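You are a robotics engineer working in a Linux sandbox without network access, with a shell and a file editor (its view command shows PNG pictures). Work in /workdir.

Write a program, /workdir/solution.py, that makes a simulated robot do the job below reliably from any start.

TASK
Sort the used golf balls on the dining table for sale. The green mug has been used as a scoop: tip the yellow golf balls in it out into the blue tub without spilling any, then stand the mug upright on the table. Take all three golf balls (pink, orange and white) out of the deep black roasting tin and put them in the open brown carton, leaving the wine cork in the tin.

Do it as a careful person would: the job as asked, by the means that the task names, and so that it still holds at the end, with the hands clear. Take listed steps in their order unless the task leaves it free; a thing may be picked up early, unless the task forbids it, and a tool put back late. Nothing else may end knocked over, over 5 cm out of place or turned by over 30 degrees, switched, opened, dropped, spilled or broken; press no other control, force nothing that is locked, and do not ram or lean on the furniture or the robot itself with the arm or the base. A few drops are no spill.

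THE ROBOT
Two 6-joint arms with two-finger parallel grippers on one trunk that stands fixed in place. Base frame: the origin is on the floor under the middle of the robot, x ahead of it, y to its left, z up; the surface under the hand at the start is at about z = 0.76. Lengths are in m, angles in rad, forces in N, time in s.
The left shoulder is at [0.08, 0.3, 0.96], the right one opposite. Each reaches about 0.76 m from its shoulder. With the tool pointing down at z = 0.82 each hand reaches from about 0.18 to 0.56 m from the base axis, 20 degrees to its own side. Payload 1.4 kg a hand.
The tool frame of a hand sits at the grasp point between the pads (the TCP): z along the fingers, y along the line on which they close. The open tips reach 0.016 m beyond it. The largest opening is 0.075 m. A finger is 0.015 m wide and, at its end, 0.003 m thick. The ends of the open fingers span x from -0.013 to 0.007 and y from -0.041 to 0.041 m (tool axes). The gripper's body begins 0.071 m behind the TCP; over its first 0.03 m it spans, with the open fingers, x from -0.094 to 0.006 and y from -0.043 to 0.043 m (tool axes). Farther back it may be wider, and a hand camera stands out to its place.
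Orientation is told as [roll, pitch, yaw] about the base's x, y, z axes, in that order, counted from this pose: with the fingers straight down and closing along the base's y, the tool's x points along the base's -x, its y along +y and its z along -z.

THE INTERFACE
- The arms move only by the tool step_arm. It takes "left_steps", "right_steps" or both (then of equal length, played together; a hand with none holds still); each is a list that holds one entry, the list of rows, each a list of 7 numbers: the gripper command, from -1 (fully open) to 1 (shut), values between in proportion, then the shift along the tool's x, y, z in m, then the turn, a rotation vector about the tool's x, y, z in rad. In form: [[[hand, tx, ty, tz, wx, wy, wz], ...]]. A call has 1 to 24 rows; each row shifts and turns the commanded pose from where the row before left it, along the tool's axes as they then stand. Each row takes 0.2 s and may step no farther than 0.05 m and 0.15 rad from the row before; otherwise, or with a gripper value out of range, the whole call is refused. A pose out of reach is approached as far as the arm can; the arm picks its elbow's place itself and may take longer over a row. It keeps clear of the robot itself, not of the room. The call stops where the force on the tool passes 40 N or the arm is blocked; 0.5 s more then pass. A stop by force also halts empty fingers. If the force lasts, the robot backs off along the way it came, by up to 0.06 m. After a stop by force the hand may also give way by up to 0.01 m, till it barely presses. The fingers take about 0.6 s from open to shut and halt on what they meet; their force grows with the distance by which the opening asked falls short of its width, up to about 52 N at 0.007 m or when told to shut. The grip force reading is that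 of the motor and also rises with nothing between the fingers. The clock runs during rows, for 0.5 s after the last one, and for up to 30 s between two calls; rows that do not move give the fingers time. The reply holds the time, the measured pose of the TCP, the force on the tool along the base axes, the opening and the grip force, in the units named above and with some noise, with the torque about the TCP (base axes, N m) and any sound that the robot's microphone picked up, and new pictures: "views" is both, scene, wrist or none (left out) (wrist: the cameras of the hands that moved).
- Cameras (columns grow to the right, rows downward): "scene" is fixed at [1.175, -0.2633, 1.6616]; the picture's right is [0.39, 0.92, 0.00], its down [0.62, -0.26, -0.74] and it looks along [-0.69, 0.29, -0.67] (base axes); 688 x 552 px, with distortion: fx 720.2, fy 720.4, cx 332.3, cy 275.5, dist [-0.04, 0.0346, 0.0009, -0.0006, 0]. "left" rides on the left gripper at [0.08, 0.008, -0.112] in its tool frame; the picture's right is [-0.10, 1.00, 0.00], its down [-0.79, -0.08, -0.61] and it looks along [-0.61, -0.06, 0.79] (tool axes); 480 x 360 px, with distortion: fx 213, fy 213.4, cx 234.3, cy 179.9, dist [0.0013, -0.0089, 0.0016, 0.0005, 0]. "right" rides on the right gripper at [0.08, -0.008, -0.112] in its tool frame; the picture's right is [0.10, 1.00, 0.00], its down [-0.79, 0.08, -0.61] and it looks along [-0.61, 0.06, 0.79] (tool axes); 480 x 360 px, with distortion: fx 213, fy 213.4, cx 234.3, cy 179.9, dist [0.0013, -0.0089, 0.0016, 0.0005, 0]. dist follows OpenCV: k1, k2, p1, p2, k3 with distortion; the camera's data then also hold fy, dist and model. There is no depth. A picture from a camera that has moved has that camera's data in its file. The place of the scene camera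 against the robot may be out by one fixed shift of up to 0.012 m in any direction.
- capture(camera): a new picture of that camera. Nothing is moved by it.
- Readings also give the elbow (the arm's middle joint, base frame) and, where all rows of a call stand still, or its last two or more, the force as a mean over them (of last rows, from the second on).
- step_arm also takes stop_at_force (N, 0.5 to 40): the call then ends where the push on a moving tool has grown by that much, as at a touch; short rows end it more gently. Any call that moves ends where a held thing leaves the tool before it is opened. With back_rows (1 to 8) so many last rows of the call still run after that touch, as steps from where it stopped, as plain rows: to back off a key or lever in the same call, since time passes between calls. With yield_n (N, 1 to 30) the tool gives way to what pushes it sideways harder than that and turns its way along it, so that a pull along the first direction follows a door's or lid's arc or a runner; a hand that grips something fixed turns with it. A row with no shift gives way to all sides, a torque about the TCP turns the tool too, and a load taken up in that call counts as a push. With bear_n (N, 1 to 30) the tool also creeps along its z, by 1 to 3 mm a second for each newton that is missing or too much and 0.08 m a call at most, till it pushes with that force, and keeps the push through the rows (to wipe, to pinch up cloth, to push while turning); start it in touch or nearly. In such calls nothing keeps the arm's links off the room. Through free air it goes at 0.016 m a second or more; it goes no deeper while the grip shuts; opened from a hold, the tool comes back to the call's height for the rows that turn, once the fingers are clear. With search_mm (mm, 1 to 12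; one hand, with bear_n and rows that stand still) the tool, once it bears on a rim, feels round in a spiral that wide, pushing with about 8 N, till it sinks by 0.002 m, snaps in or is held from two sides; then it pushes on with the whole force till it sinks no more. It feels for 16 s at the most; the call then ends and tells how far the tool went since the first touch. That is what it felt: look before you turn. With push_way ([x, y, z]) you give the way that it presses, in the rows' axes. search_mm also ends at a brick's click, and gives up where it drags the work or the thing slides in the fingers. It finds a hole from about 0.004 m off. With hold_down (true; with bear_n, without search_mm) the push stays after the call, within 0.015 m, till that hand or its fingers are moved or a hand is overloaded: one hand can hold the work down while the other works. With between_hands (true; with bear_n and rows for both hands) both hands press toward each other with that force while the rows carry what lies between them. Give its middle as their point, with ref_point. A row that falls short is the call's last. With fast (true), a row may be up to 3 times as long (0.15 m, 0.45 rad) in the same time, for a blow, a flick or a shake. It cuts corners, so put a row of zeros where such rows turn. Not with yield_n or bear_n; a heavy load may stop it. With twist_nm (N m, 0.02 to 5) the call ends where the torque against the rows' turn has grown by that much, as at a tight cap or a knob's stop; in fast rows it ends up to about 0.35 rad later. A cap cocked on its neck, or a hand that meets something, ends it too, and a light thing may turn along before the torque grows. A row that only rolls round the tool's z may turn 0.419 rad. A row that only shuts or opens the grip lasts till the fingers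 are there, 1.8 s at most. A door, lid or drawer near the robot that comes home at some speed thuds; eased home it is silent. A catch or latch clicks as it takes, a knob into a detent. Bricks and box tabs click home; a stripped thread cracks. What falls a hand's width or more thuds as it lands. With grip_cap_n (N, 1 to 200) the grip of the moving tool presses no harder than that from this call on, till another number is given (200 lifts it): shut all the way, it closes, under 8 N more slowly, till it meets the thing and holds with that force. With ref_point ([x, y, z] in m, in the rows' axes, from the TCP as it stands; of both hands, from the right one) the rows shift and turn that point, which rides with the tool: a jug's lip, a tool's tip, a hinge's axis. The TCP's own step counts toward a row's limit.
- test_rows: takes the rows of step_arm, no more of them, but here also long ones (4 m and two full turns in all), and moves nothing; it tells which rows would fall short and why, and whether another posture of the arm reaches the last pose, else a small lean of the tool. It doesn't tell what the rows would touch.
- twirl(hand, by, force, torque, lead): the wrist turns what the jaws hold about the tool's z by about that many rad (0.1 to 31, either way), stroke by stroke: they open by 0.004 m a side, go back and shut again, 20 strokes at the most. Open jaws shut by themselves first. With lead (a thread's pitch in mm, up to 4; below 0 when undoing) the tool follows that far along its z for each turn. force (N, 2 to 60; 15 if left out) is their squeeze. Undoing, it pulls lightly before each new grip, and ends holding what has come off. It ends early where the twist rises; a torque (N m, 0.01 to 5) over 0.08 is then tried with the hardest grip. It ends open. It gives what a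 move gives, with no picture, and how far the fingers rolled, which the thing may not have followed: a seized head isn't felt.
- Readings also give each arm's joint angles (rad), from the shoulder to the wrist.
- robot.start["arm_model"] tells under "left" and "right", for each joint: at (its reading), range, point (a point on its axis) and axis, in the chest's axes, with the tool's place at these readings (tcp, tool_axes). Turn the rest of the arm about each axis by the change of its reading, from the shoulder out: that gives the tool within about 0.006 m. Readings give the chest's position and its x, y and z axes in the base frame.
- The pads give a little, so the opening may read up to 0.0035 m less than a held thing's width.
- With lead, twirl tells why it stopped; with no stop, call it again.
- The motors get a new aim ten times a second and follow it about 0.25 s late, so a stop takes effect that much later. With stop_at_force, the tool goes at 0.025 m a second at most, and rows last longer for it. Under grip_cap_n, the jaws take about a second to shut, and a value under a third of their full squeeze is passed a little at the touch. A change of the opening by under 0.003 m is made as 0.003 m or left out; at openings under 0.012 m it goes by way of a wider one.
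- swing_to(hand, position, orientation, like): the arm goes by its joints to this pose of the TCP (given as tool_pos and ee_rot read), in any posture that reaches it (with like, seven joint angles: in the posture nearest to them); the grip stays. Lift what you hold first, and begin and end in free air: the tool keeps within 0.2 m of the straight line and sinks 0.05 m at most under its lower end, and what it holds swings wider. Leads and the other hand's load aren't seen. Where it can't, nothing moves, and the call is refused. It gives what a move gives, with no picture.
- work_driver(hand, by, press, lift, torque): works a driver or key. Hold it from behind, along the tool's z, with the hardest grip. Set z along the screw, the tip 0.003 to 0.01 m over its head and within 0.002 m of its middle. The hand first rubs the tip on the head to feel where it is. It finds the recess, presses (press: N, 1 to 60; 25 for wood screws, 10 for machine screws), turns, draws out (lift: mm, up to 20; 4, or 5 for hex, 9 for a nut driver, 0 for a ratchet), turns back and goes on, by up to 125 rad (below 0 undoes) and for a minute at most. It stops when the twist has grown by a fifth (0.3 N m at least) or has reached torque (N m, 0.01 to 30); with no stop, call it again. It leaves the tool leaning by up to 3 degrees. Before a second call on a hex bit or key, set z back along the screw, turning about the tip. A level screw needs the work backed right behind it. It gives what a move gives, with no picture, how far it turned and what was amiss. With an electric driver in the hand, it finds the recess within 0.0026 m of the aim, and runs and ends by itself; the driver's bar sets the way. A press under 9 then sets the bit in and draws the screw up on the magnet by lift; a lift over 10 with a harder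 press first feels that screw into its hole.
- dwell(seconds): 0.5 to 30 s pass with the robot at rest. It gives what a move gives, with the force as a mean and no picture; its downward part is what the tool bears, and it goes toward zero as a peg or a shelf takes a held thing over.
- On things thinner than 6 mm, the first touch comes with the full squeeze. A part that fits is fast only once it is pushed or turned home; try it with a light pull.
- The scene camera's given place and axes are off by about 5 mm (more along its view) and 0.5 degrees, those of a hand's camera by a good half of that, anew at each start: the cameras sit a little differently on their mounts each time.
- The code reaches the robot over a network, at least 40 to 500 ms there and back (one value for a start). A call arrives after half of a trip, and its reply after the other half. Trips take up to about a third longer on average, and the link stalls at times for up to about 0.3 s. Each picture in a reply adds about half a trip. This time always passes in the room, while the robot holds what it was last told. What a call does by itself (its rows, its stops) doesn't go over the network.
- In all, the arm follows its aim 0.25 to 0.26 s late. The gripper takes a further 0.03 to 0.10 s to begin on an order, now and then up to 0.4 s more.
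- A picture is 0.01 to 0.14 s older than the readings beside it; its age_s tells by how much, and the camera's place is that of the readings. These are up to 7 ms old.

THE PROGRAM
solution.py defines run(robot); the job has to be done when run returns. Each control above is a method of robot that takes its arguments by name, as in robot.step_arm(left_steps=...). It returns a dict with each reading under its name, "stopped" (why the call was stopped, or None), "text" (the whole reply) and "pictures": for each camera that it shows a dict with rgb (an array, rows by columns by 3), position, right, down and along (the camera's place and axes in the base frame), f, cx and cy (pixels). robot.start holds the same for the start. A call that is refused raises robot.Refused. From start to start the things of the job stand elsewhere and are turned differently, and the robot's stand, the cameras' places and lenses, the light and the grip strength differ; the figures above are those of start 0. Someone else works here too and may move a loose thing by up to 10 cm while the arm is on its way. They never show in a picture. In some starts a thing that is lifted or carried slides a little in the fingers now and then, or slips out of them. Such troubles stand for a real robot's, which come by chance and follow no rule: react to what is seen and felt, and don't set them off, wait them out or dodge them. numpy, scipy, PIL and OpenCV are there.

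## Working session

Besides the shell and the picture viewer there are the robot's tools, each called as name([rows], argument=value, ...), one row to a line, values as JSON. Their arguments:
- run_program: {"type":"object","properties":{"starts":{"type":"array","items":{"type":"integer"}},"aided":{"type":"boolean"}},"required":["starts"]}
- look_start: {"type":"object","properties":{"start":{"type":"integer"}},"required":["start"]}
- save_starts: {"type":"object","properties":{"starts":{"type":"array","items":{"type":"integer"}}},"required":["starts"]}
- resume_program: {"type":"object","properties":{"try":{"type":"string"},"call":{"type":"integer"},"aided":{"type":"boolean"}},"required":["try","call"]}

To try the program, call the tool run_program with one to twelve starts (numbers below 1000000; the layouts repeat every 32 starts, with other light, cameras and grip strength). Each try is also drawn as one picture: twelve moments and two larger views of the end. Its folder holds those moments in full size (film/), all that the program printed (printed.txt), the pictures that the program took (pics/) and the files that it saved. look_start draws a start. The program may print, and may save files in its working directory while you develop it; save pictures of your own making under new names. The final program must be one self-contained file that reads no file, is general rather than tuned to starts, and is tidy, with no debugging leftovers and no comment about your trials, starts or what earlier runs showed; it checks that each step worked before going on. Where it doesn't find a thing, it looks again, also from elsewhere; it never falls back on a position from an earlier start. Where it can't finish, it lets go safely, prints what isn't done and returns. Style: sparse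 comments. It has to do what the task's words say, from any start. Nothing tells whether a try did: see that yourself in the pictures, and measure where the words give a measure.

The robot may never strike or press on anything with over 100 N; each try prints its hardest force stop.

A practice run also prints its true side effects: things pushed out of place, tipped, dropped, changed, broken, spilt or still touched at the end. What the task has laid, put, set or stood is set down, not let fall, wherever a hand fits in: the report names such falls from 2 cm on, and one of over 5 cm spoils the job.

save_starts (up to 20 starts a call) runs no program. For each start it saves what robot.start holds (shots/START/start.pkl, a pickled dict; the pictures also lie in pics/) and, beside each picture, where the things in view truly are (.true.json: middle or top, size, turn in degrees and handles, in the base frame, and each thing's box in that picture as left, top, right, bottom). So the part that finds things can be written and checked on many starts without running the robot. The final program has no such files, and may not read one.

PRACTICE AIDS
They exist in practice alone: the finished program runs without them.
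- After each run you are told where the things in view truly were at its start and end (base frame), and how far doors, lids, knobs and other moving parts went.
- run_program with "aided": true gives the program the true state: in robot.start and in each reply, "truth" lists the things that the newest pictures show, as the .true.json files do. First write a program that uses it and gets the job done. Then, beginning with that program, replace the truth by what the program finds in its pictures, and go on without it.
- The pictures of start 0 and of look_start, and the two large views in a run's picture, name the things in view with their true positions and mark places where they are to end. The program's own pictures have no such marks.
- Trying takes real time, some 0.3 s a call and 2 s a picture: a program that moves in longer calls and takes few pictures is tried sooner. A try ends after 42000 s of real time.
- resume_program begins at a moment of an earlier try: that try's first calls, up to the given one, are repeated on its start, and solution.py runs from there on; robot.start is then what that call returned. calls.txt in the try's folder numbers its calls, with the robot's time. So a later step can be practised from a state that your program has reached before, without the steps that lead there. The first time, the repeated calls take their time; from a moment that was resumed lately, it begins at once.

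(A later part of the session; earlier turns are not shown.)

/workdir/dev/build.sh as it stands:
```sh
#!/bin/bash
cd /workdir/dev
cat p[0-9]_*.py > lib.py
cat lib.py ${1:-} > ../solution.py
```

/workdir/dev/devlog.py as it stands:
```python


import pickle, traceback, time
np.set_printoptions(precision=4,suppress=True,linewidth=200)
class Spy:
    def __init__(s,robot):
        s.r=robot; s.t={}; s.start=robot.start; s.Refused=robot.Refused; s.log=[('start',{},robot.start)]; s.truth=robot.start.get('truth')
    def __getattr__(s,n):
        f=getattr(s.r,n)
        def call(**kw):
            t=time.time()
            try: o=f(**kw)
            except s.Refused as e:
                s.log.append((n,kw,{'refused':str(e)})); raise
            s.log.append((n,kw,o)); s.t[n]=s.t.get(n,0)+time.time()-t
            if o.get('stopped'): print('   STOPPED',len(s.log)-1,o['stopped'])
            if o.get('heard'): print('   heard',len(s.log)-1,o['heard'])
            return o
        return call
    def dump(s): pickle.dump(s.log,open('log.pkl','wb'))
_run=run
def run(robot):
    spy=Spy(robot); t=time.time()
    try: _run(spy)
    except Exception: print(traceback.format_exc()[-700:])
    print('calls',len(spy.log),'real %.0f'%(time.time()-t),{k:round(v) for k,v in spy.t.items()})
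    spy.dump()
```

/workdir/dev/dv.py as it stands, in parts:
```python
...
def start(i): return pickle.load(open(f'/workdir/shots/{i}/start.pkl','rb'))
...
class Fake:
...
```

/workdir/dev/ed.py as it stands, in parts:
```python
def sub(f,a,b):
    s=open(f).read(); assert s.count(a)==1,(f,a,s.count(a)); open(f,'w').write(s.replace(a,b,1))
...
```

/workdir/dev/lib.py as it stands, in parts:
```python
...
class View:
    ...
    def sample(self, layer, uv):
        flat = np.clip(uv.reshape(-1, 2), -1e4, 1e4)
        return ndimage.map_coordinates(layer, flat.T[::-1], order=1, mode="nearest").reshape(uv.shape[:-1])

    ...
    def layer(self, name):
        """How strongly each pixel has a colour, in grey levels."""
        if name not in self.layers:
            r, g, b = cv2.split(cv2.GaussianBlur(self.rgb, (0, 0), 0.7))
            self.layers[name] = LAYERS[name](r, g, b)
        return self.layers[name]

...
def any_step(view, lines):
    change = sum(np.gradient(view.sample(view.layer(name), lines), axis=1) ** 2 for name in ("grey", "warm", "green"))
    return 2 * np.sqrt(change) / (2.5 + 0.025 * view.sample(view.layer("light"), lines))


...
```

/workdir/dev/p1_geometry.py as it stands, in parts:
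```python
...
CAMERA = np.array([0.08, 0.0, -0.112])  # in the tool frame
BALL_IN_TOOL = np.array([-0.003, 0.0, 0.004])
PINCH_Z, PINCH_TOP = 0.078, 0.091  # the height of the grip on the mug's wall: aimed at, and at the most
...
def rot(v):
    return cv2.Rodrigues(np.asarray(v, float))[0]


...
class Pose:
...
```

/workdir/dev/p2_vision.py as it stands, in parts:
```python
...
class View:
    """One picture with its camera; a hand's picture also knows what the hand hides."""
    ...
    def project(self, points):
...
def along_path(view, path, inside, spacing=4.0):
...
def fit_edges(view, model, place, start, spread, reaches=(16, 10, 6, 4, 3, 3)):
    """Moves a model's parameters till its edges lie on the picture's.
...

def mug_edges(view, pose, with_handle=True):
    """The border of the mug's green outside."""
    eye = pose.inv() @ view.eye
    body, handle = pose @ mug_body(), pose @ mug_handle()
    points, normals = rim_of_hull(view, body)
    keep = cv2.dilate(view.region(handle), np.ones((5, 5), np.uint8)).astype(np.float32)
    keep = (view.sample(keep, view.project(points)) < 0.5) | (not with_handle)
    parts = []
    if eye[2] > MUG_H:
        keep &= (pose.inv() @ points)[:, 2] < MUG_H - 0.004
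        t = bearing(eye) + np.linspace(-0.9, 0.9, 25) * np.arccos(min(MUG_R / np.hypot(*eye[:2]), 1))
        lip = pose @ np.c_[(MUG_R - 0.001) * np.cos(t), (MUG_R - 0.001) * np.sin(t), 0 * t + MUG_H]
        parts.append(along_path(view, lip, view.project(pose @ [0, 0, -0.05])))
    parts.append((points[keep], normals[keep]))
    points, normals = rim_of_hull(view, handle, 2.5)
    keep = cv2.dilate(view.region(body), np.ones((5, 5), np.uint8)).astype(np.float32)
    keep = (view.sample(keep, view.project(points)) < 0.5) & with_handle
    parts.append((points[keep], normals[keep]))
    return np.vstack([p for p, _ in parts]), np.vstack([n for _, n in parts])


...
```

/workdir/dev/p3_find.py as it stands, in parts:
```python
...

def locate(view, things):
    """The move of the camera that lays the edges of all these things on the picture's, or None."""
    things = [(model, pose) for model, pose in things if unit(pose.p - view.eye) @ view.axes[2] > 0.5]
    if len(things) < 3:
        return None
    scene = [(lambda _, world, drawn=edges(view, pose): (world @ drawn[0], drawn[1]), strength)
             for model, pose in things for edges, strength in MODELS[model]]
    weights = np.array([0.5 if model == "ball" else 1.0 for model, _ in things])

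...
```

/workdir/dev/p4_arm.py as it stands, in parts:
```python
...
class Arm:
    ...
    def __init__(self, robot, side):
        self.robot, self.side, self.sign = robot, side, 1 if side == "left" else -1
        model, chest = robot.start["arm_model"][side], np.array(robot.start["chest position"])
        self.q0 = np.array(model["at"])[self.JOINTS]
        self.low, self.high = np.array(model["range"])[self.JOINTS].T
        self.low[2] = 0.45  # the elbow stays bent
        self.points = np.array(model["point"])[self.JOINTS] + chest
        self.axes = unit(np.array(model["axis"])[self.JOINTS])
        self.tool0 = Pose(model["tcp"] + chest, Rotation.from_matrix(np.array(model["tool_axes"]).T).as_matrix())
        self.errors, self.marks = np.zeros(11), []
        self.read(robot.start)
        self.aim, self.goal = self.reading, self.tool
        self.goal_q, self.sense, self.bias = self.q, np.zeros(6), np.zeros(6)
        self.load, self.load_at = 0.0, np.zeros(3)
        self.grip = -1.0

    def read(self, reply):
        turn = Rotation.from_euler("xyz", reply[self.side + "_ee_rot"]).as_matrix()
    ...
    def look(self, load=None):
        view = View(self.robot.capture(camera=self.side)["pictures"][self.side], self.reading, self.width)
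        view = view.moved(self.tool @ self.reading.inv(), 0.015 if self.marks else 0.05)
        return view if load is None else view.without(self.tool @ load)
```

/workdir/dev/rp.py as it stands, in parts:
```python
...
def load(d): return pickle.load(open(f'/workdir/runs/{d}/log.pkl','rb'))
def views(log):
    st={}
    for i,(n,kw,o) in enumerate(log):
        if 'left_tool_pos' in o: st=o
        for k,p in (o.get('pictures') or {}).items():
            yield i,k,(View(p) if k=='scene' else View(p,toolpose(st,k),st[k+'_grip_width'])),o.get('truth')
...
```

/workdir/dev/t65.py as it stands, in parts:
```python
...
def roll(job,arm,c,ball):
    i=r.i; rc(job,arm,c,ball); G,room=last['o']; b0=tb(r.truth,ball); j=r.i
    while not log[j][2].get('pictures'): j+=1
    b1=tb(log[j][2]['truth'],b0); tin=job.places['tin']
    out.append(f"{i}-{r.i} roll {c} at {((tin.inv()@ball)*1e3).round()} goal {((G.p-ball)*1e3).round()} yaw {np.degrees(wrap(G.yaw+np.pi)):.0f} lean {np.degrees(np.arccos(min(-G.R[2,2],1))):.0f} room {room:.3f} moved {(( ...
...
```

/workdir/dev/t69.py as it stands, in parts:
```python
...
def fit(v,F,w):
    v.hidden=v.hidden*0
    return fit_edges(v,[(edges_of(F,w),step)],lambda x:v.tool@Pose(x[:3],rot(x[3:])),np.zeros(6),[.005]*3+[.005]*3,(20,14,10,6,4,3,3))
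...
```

View /workdir/dev/m.png

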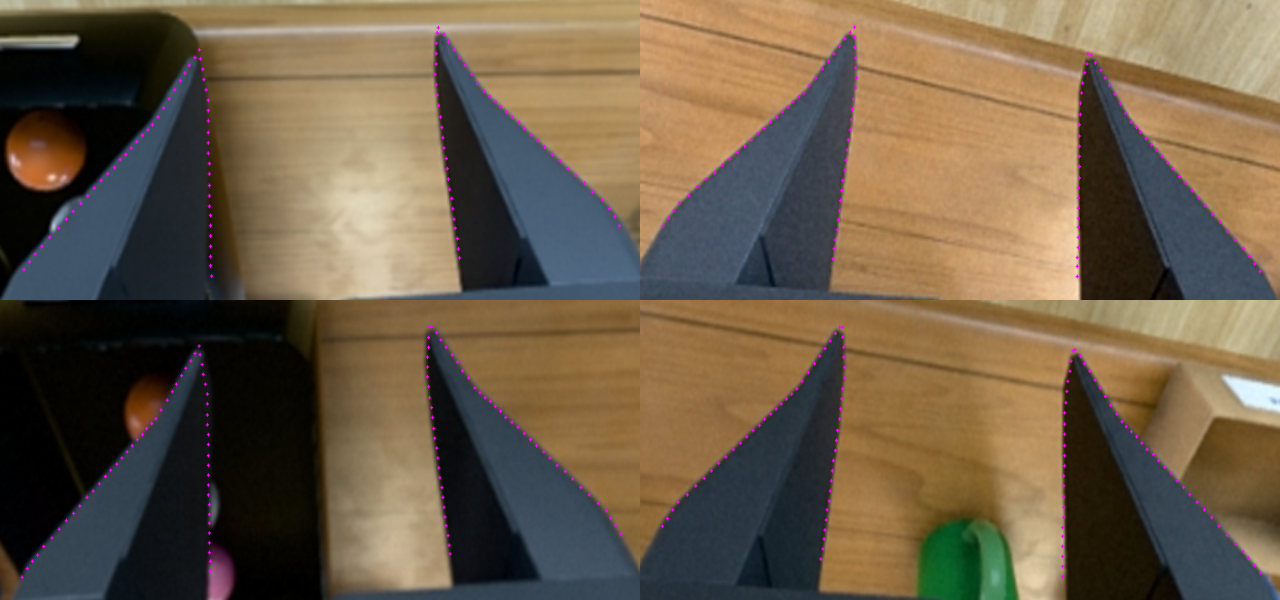

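```bash
cd /workdir/dev; cat > t70.py <<'EOF'
from t69 import *
import t69
F=np.array([(-40,3,-13),(-2,-1.3,7),(7.5,0.7,16.5),(7,7,-13),(10.7,19.7,-52.3),(16,16.5,-62.6)])*1e-3
def step2(view,lines): return any_step(view,lines)*np.roll(view.sample(view.layer('warm'),lines)<14,5,axis=1)/3
for d in sys.argv[1:]:
    log=load(d)
    for side in('left','right'):
        vs=[v for i,k,v,T in views(log) if k==side][:3]; s=f'{d[9:]} {side[0]}'
        for t69.step in (step,step2):
            for v in vs: x,m,_=fit(v,F,.075); s+=' %3.0f%3.0f%3.0f(%.1f)'%(*x[:3]*1e3,m)
            s+=' |'
        print(s)
EOF
python3 t70.py $(ls ../runs | grep ^025)
```

```text
1025 l  -4 -2  7(0.5)  -4 -2  8(0.6)  -4 -2  8(0.8) |  -4 -2  9(0.8)  -4 -2  9(0.8)  -4 -2  9(0.9) |
1025 r   1 -4 -0(0.8)   0 -4  0(0.7)   0 -4  1(0.9) |   1 -4 -0(0.8)   0 -4  1(0.9)   0 -4  1(0.9) |
1026 l   1  1 -3(0.6)   0  1 -2(0.6)   0  1 -2(0.9) |   0  2  0(0.9)   1  1 -0(0.8)   0  1 -1(1.0) |
1026 r  -4 -3 -2(0.8)  -3 -3 -1(0.6)  -3 -3 -1(0.9) |  -4 -3 -2(0.8)  -3 -3  0(0.9)  -3 -3 -1(0.9) |
1028 l   1 -4 -3(0.6)   1 -4 -3(0.7)   1 -4 -3(0.9) |   2 -4 -3(0.9)   1 -4 -3(0.8)   1 -4 -3(0.9) |
1028 r  -2 -4  2(0.8)  -2 -5  2(0.8)  -2 -5  2(1.0) |  -2 -4  2(0.9)  -2 -5  3(0.9)  -2 -5  3(0.9) |
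1033 l  -3 -3 -2(0.5)  -6 -2  3(0.8)  -6 -2  3(0.9) |  -6 -2  4(0.9)  -6 -2  4(0.9)  -6 -2  3(1.0) |
1033 r  -1  2 -1(0.8)  -0  2 -1(0.6)  -1  1 -0(0.6) |  -1  2 -1(0.8)  -1  1  0(0.9)  -0  1  1(0.9) |
1035 l   1  2  1(0.7)   1  2  0(0.6)   1  2  1(0.8) |   1  1  1(0.9)   1  2  2(0.9)   1  2  2(1.0) |
1035 r   2 -3  1(0.7)   2 -3  1(0.8)   2 -4  1(0.9) |   2 -4  1(0.9)   2 -3  2(0.9)   2 -4  2(1.0) |
1039 l  -2  1  3(0.5)  -2  0  3(0.7)  -2  0  3(0.9) |  -2  1  4(0.9)  -2  0  4(0.9)  -2  0  4(0.9) |
1039 r   3  2 -3(0.8)   2  2 -2(0.6)   2  2 -2(0.8) |   3  2 -3(0.8)   2  2 -2(0.9)   2  2 -2(0.8) |
1043 l   4 -2 -8(0.6)  -0 -1 -3(0.7)  -0 -1 -3(0.8) |   0 -1 -3(1.0)  -0 -1 -3(0.9)  -0 -1 -3(0.9) |
1043 r   1 -1 -6(0.7)   2 -1 -6(0.6)   0 -1 -4(0.8) |   1 -1 -6(0.8)   1 -1 -4(0.9)   0 -1 -4(0.9) |
1046 l   2 -0 -5(0.6)   2 -0 -4(0.7)   2 -0 -4(0.8) |   2 -0 -4(0.9)   2 -0 -3(0.9)   2 -0 -4(0.9) |
1046 r  -0 -0 -1(0.8)  -0 -0  0(0.7)  -1 -0 -0(0.7) |  -0 -0 -0(0.9)  -1 -0  1(1.0)  -1 -0  1(0.9) |
1047 l   4  0 -7(0.6)   2  1 -4(0.7)   2  0 -4(0.9) |   2  1 -3(0.9)   2  1 -3(0.8)   2  0 -4(0.9) |
1047 r  -1  3  1(0.7)  -1  2  2(0.6)  -1  2  2(0.8) |  -1  3  1(0.9)  -1  3  2(0.9)  -1  2  2(0.9) |
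1050 l  -1 -2 -0(0.6)  -1 -3 -0(0.8)  -1 -3  1(0.9) |  -1 -2  0(0.8)  -1 -3  1(0.9)  -1 -3  1(0.9) |
1050 r   0 -1  1(0.7)  -0 -1  1(0.8)   0 -1  2(0.6) |   0 -1  1(0.8)  -0 -1  2(0.9)   0 -1  2(0.9) |
1051 l  -3  3 10(0.6)   2  1  1(0.6)   3  1  1(0.9) |   3  1  1(0.9)   2  1  2(0.9)   3  1  1(0.9) |
1051 r   0  1 -0(0.9)  -0  1  0(0.7)  -1  1  1(0.7) |  -0  1  1(0.9)  -0  1  2(1.0)  -1  1  1(0.9) |
1055 l  -1  2  3(0.3)   2 -1  2(0.8)   2 -1  2(0.8) |   2 -1  3(1.0)   2 -1  2(1.0)   2 -1  2(1.0) |
1055 r  -5 -2  4(0.9)  -5 -2  4(0.8)  -5 -3  4(0.7) |  -5 -2  5(0.9)  -5 -3  5(0.9)  -5 -2  5(0.9) |
```

```bash
cd /workdir/dev; cat > e1.py <<'EOF'
from ed import *
sub('p1_geometry.py','BALL_IN_TOOL =','''FINGER = 0.001 * np.array([(-40, 3, -12.5), (-2, -1.3, 7.5), (7.5, 0.7, 17), (7, 7, -12.5), (10.7, 19.7, -52),
                           (16, 16.5, -62)])  # its outline as the hand's camera sees it
BALL_IN_TOOL =''')
sub('p3_find.py','def locate(view','''def camera_shift(view, tool, opening):
    """How far a hand's camera sits from its given place, in the tool frame, going by the fingers' outlines."""
    def finger(side):
        def edges(_, pose):
            path = pose @ ((FINGER + [0, opening / 2, 0]) * [1, side, 1])
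            return along_path(view, path, view.project(path[[0, 1, 4]]).mean(0))
        return edges, finger_border

    x, met, _ = fit_edges(view, [finger(-1), finger(1)], lambda x: tool @ Pose(x[:3], rot(x[3:])), np.zeros(6), [0.005] * 6,
                          (20, 14, 10, 6, 4, 3, 3))
    return -x[:3] if met > 0.6 else np.zeros(3)


def locate(view''')
sub('p2_vision.py','def mug_edges(','''def finger_border(view, lines):
    return any_step(view, lines) / 3 * np.roll(view.sample(view.layer("warm"), lines) < 14, 5, axis=1)


def mug_edges(''')
sub('p4_arm.py','''        view = View(self.robot.capture(camera=self.side)["pictures"][self.side], self.reading, self.width)
''','''        picture = self.robot.capture(camera=self.side)["pictures"][self.side]
        if len(self.camera_shifts) < 3:
            self.camera_shifts.append(camera_shift(View(picture), self.reading, self.width))
        eye = picture["position"] + self.reading.R @ np.median(self.camera_shifts, axis=0)
        view = View(dict(picture, position=eye), self.reading, self.width)
''')
sub('p4_arm.py','''        self.grip = -1.0
''','''        self.grip = -1.0
        self.camera_shifts = [camera_shift(View(robot.start["pictures"][side]), self.reading, self.width)]
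''')
EOF
python3 e1.py; ./build.sh devlog.py; python3 - <<'EOF'
from dv import *
import os
R=[]; f=lib.fit_edges
def g(*a): o=f(*a); R.append(np.r_[o[0][:3]*1e3,o[1]]); return o
lib.fit_edges=g
for i in sorted(os.listdir('../shots'),key=int):
    st=start(i); [Arm(Fake(st),k) for k in('left','right')]
R=np.array(R); print(R[::2].mean(0),R[1::2].mean(0),R.std(0),np.abs(R).max(0),np.sort(R[:,3])[:10])
EOF
cat devlog.py x_roll.py > x_tmp.py; ./build.sh x_tmp.py
```

```text
[-0.4993  0.8585  1.028   0.9286] [ 0.4177 -0.1738  0.1229  0.8444] [2.6172 1.9693 3.2018 0.0638] [ 8.7355  6.0107 10.1985  0.9813] [0.7653 0.7685 0.7714 0.7723 0.7736 0.7745 0.7767 0.7778 0.7778 0.7788]
```

run_program(starts=[1025], aided=true)

```text
start 1025: the program ran to its end; ended at 334 s after 217 calls; force stops 0; side effects: none; picture: runs/031_start1025/film.png
truly, at the start (base frame, m): mug middle [0.541, -0.341, 0.807], turned 174.0 degrees; clean-ball tub middle [0.58, -0.174, 0.782], turned -96.0 degrees; golf ball middle [0.554, -0.355, 0.822], turned 15.0 degrees; dining table top [0.538, -0.089, 0.76], turned -96.0 degrees; muddy golf ball middle [0.489, 0.117, 0.785], turned -96.0 degrees; sale carton middle [0.449, -0.13, 0.782], turned -90.0 degrees; muddy golf ball middle [0.628, 0.103, 0.785], turned -96.0 degrees; muddy golf ball middle [0.558, 0.11, 0.785], turned -96.0 degrees; roasting tin middle [0.555, 0.11, 0.797], turned -96.0 degrees; monoxide detector test button middle [0.736, 0.178, 0.797], slid to -0.0 (shut 0.0, open 0.003); vacuum sealer start button middle [0.662, -0.694, 0.882], slid to -0.0 (shut 0.0, open 0.003); muddy golf ball middle [0.765, 0.346, 0.784], turned -10.0 degrees; wine cork middle [0.661, 0.034, 0.786], turned -96.0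 degrees; monoxide detector middle [0.771, 0.204, 0.777], turned -96.0 degrees; vacuum sealer stop button middle [0.656, -0.754, 0.882], slid to -0.0 (shut 0.0, open 0.003); monoxide detector battery flap middle [0.798, 0.202, 0.798], turned to -0.0 degrees (shut 0.0, open 120.0)
truly, at the end (base frame, m): mug middle [0.541, -0.341, 0.807], turned 174.0 degrees; clean-ball tub middle [0.58, -0.174, 0.782], turned -96.0 degrees; golf ball middle [0.554, -0.355, 0.822], turned 15.0 degrees; dining table top [0.538, -0.089, 0.76], turned -96.0 degrees; muddy golf ball middle [0.471, -0.155, 0.785], turned -140.0 degrees; sale carton middle [0.449, -0.129, 0.782], turned -90.0 degrees; muddy golf ball middle [0.432, -0.128, 0.785], turned -17.0 degrees; muddy golf ball middle [0.469, -0.101, 0.785], turned -104.0 degrees; roasting tin middle [0.555, 0.11, 0.797], turned -96.0 degrees
truly, parts that move: monoxide detector test button slides from 0 (shut) to 3 (open) mm: -0 at the start, -0 to -0 on the way, -0 at the end; vacuum sealer start button slides from 0 (shut) to 3 (open) mm: -0 at the start, -0 to -0 on the way, -0 at the end; vacuum sealer stop button slides from 0 (shut) to 3 (open) mm: -0 at the start, -0 to -0 on the way, -0 at the end; monoxide detector battery flap turns from 0 (shut) to 120 (open) degrees: -0 at the start, -0 to -0 on the way, -0 at the end; battery tester contact slider slides from 0 (shut) to 10 (open) mm: 0 at the start, 0 to 0 on the way, 0 at the end
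orange 0 0.084; orange 1 0.046; orange 2 0.019; orange 3 0.003; white 0 0.131; white 1 0.099; white 2 0.054; white 3 0.018; white 4 0.002; pink 0 0.088; pink 1 0.076; pink 2 0.061; pink 3 0.037; pink 4 0.037; {'orange': [array([-0.112,  0.071,  0.028])], 'white': [array([-0.111, -0.075,  0.027])], 'pink': [array([0.106, 0.038, 0.027])]} call 115
the orange ball had to be rolled clear
the orange ball had to be rolled clear
the white ball had to be rolled clear
the white ball had to be rolled clear
calls 218 real 693 {'swing_to': 3, 'step_arm': 603, 'capture': 56}
```

```bash
cd /workdir/dev; ./build.sh devlog.py
```

```text
(no output)
```

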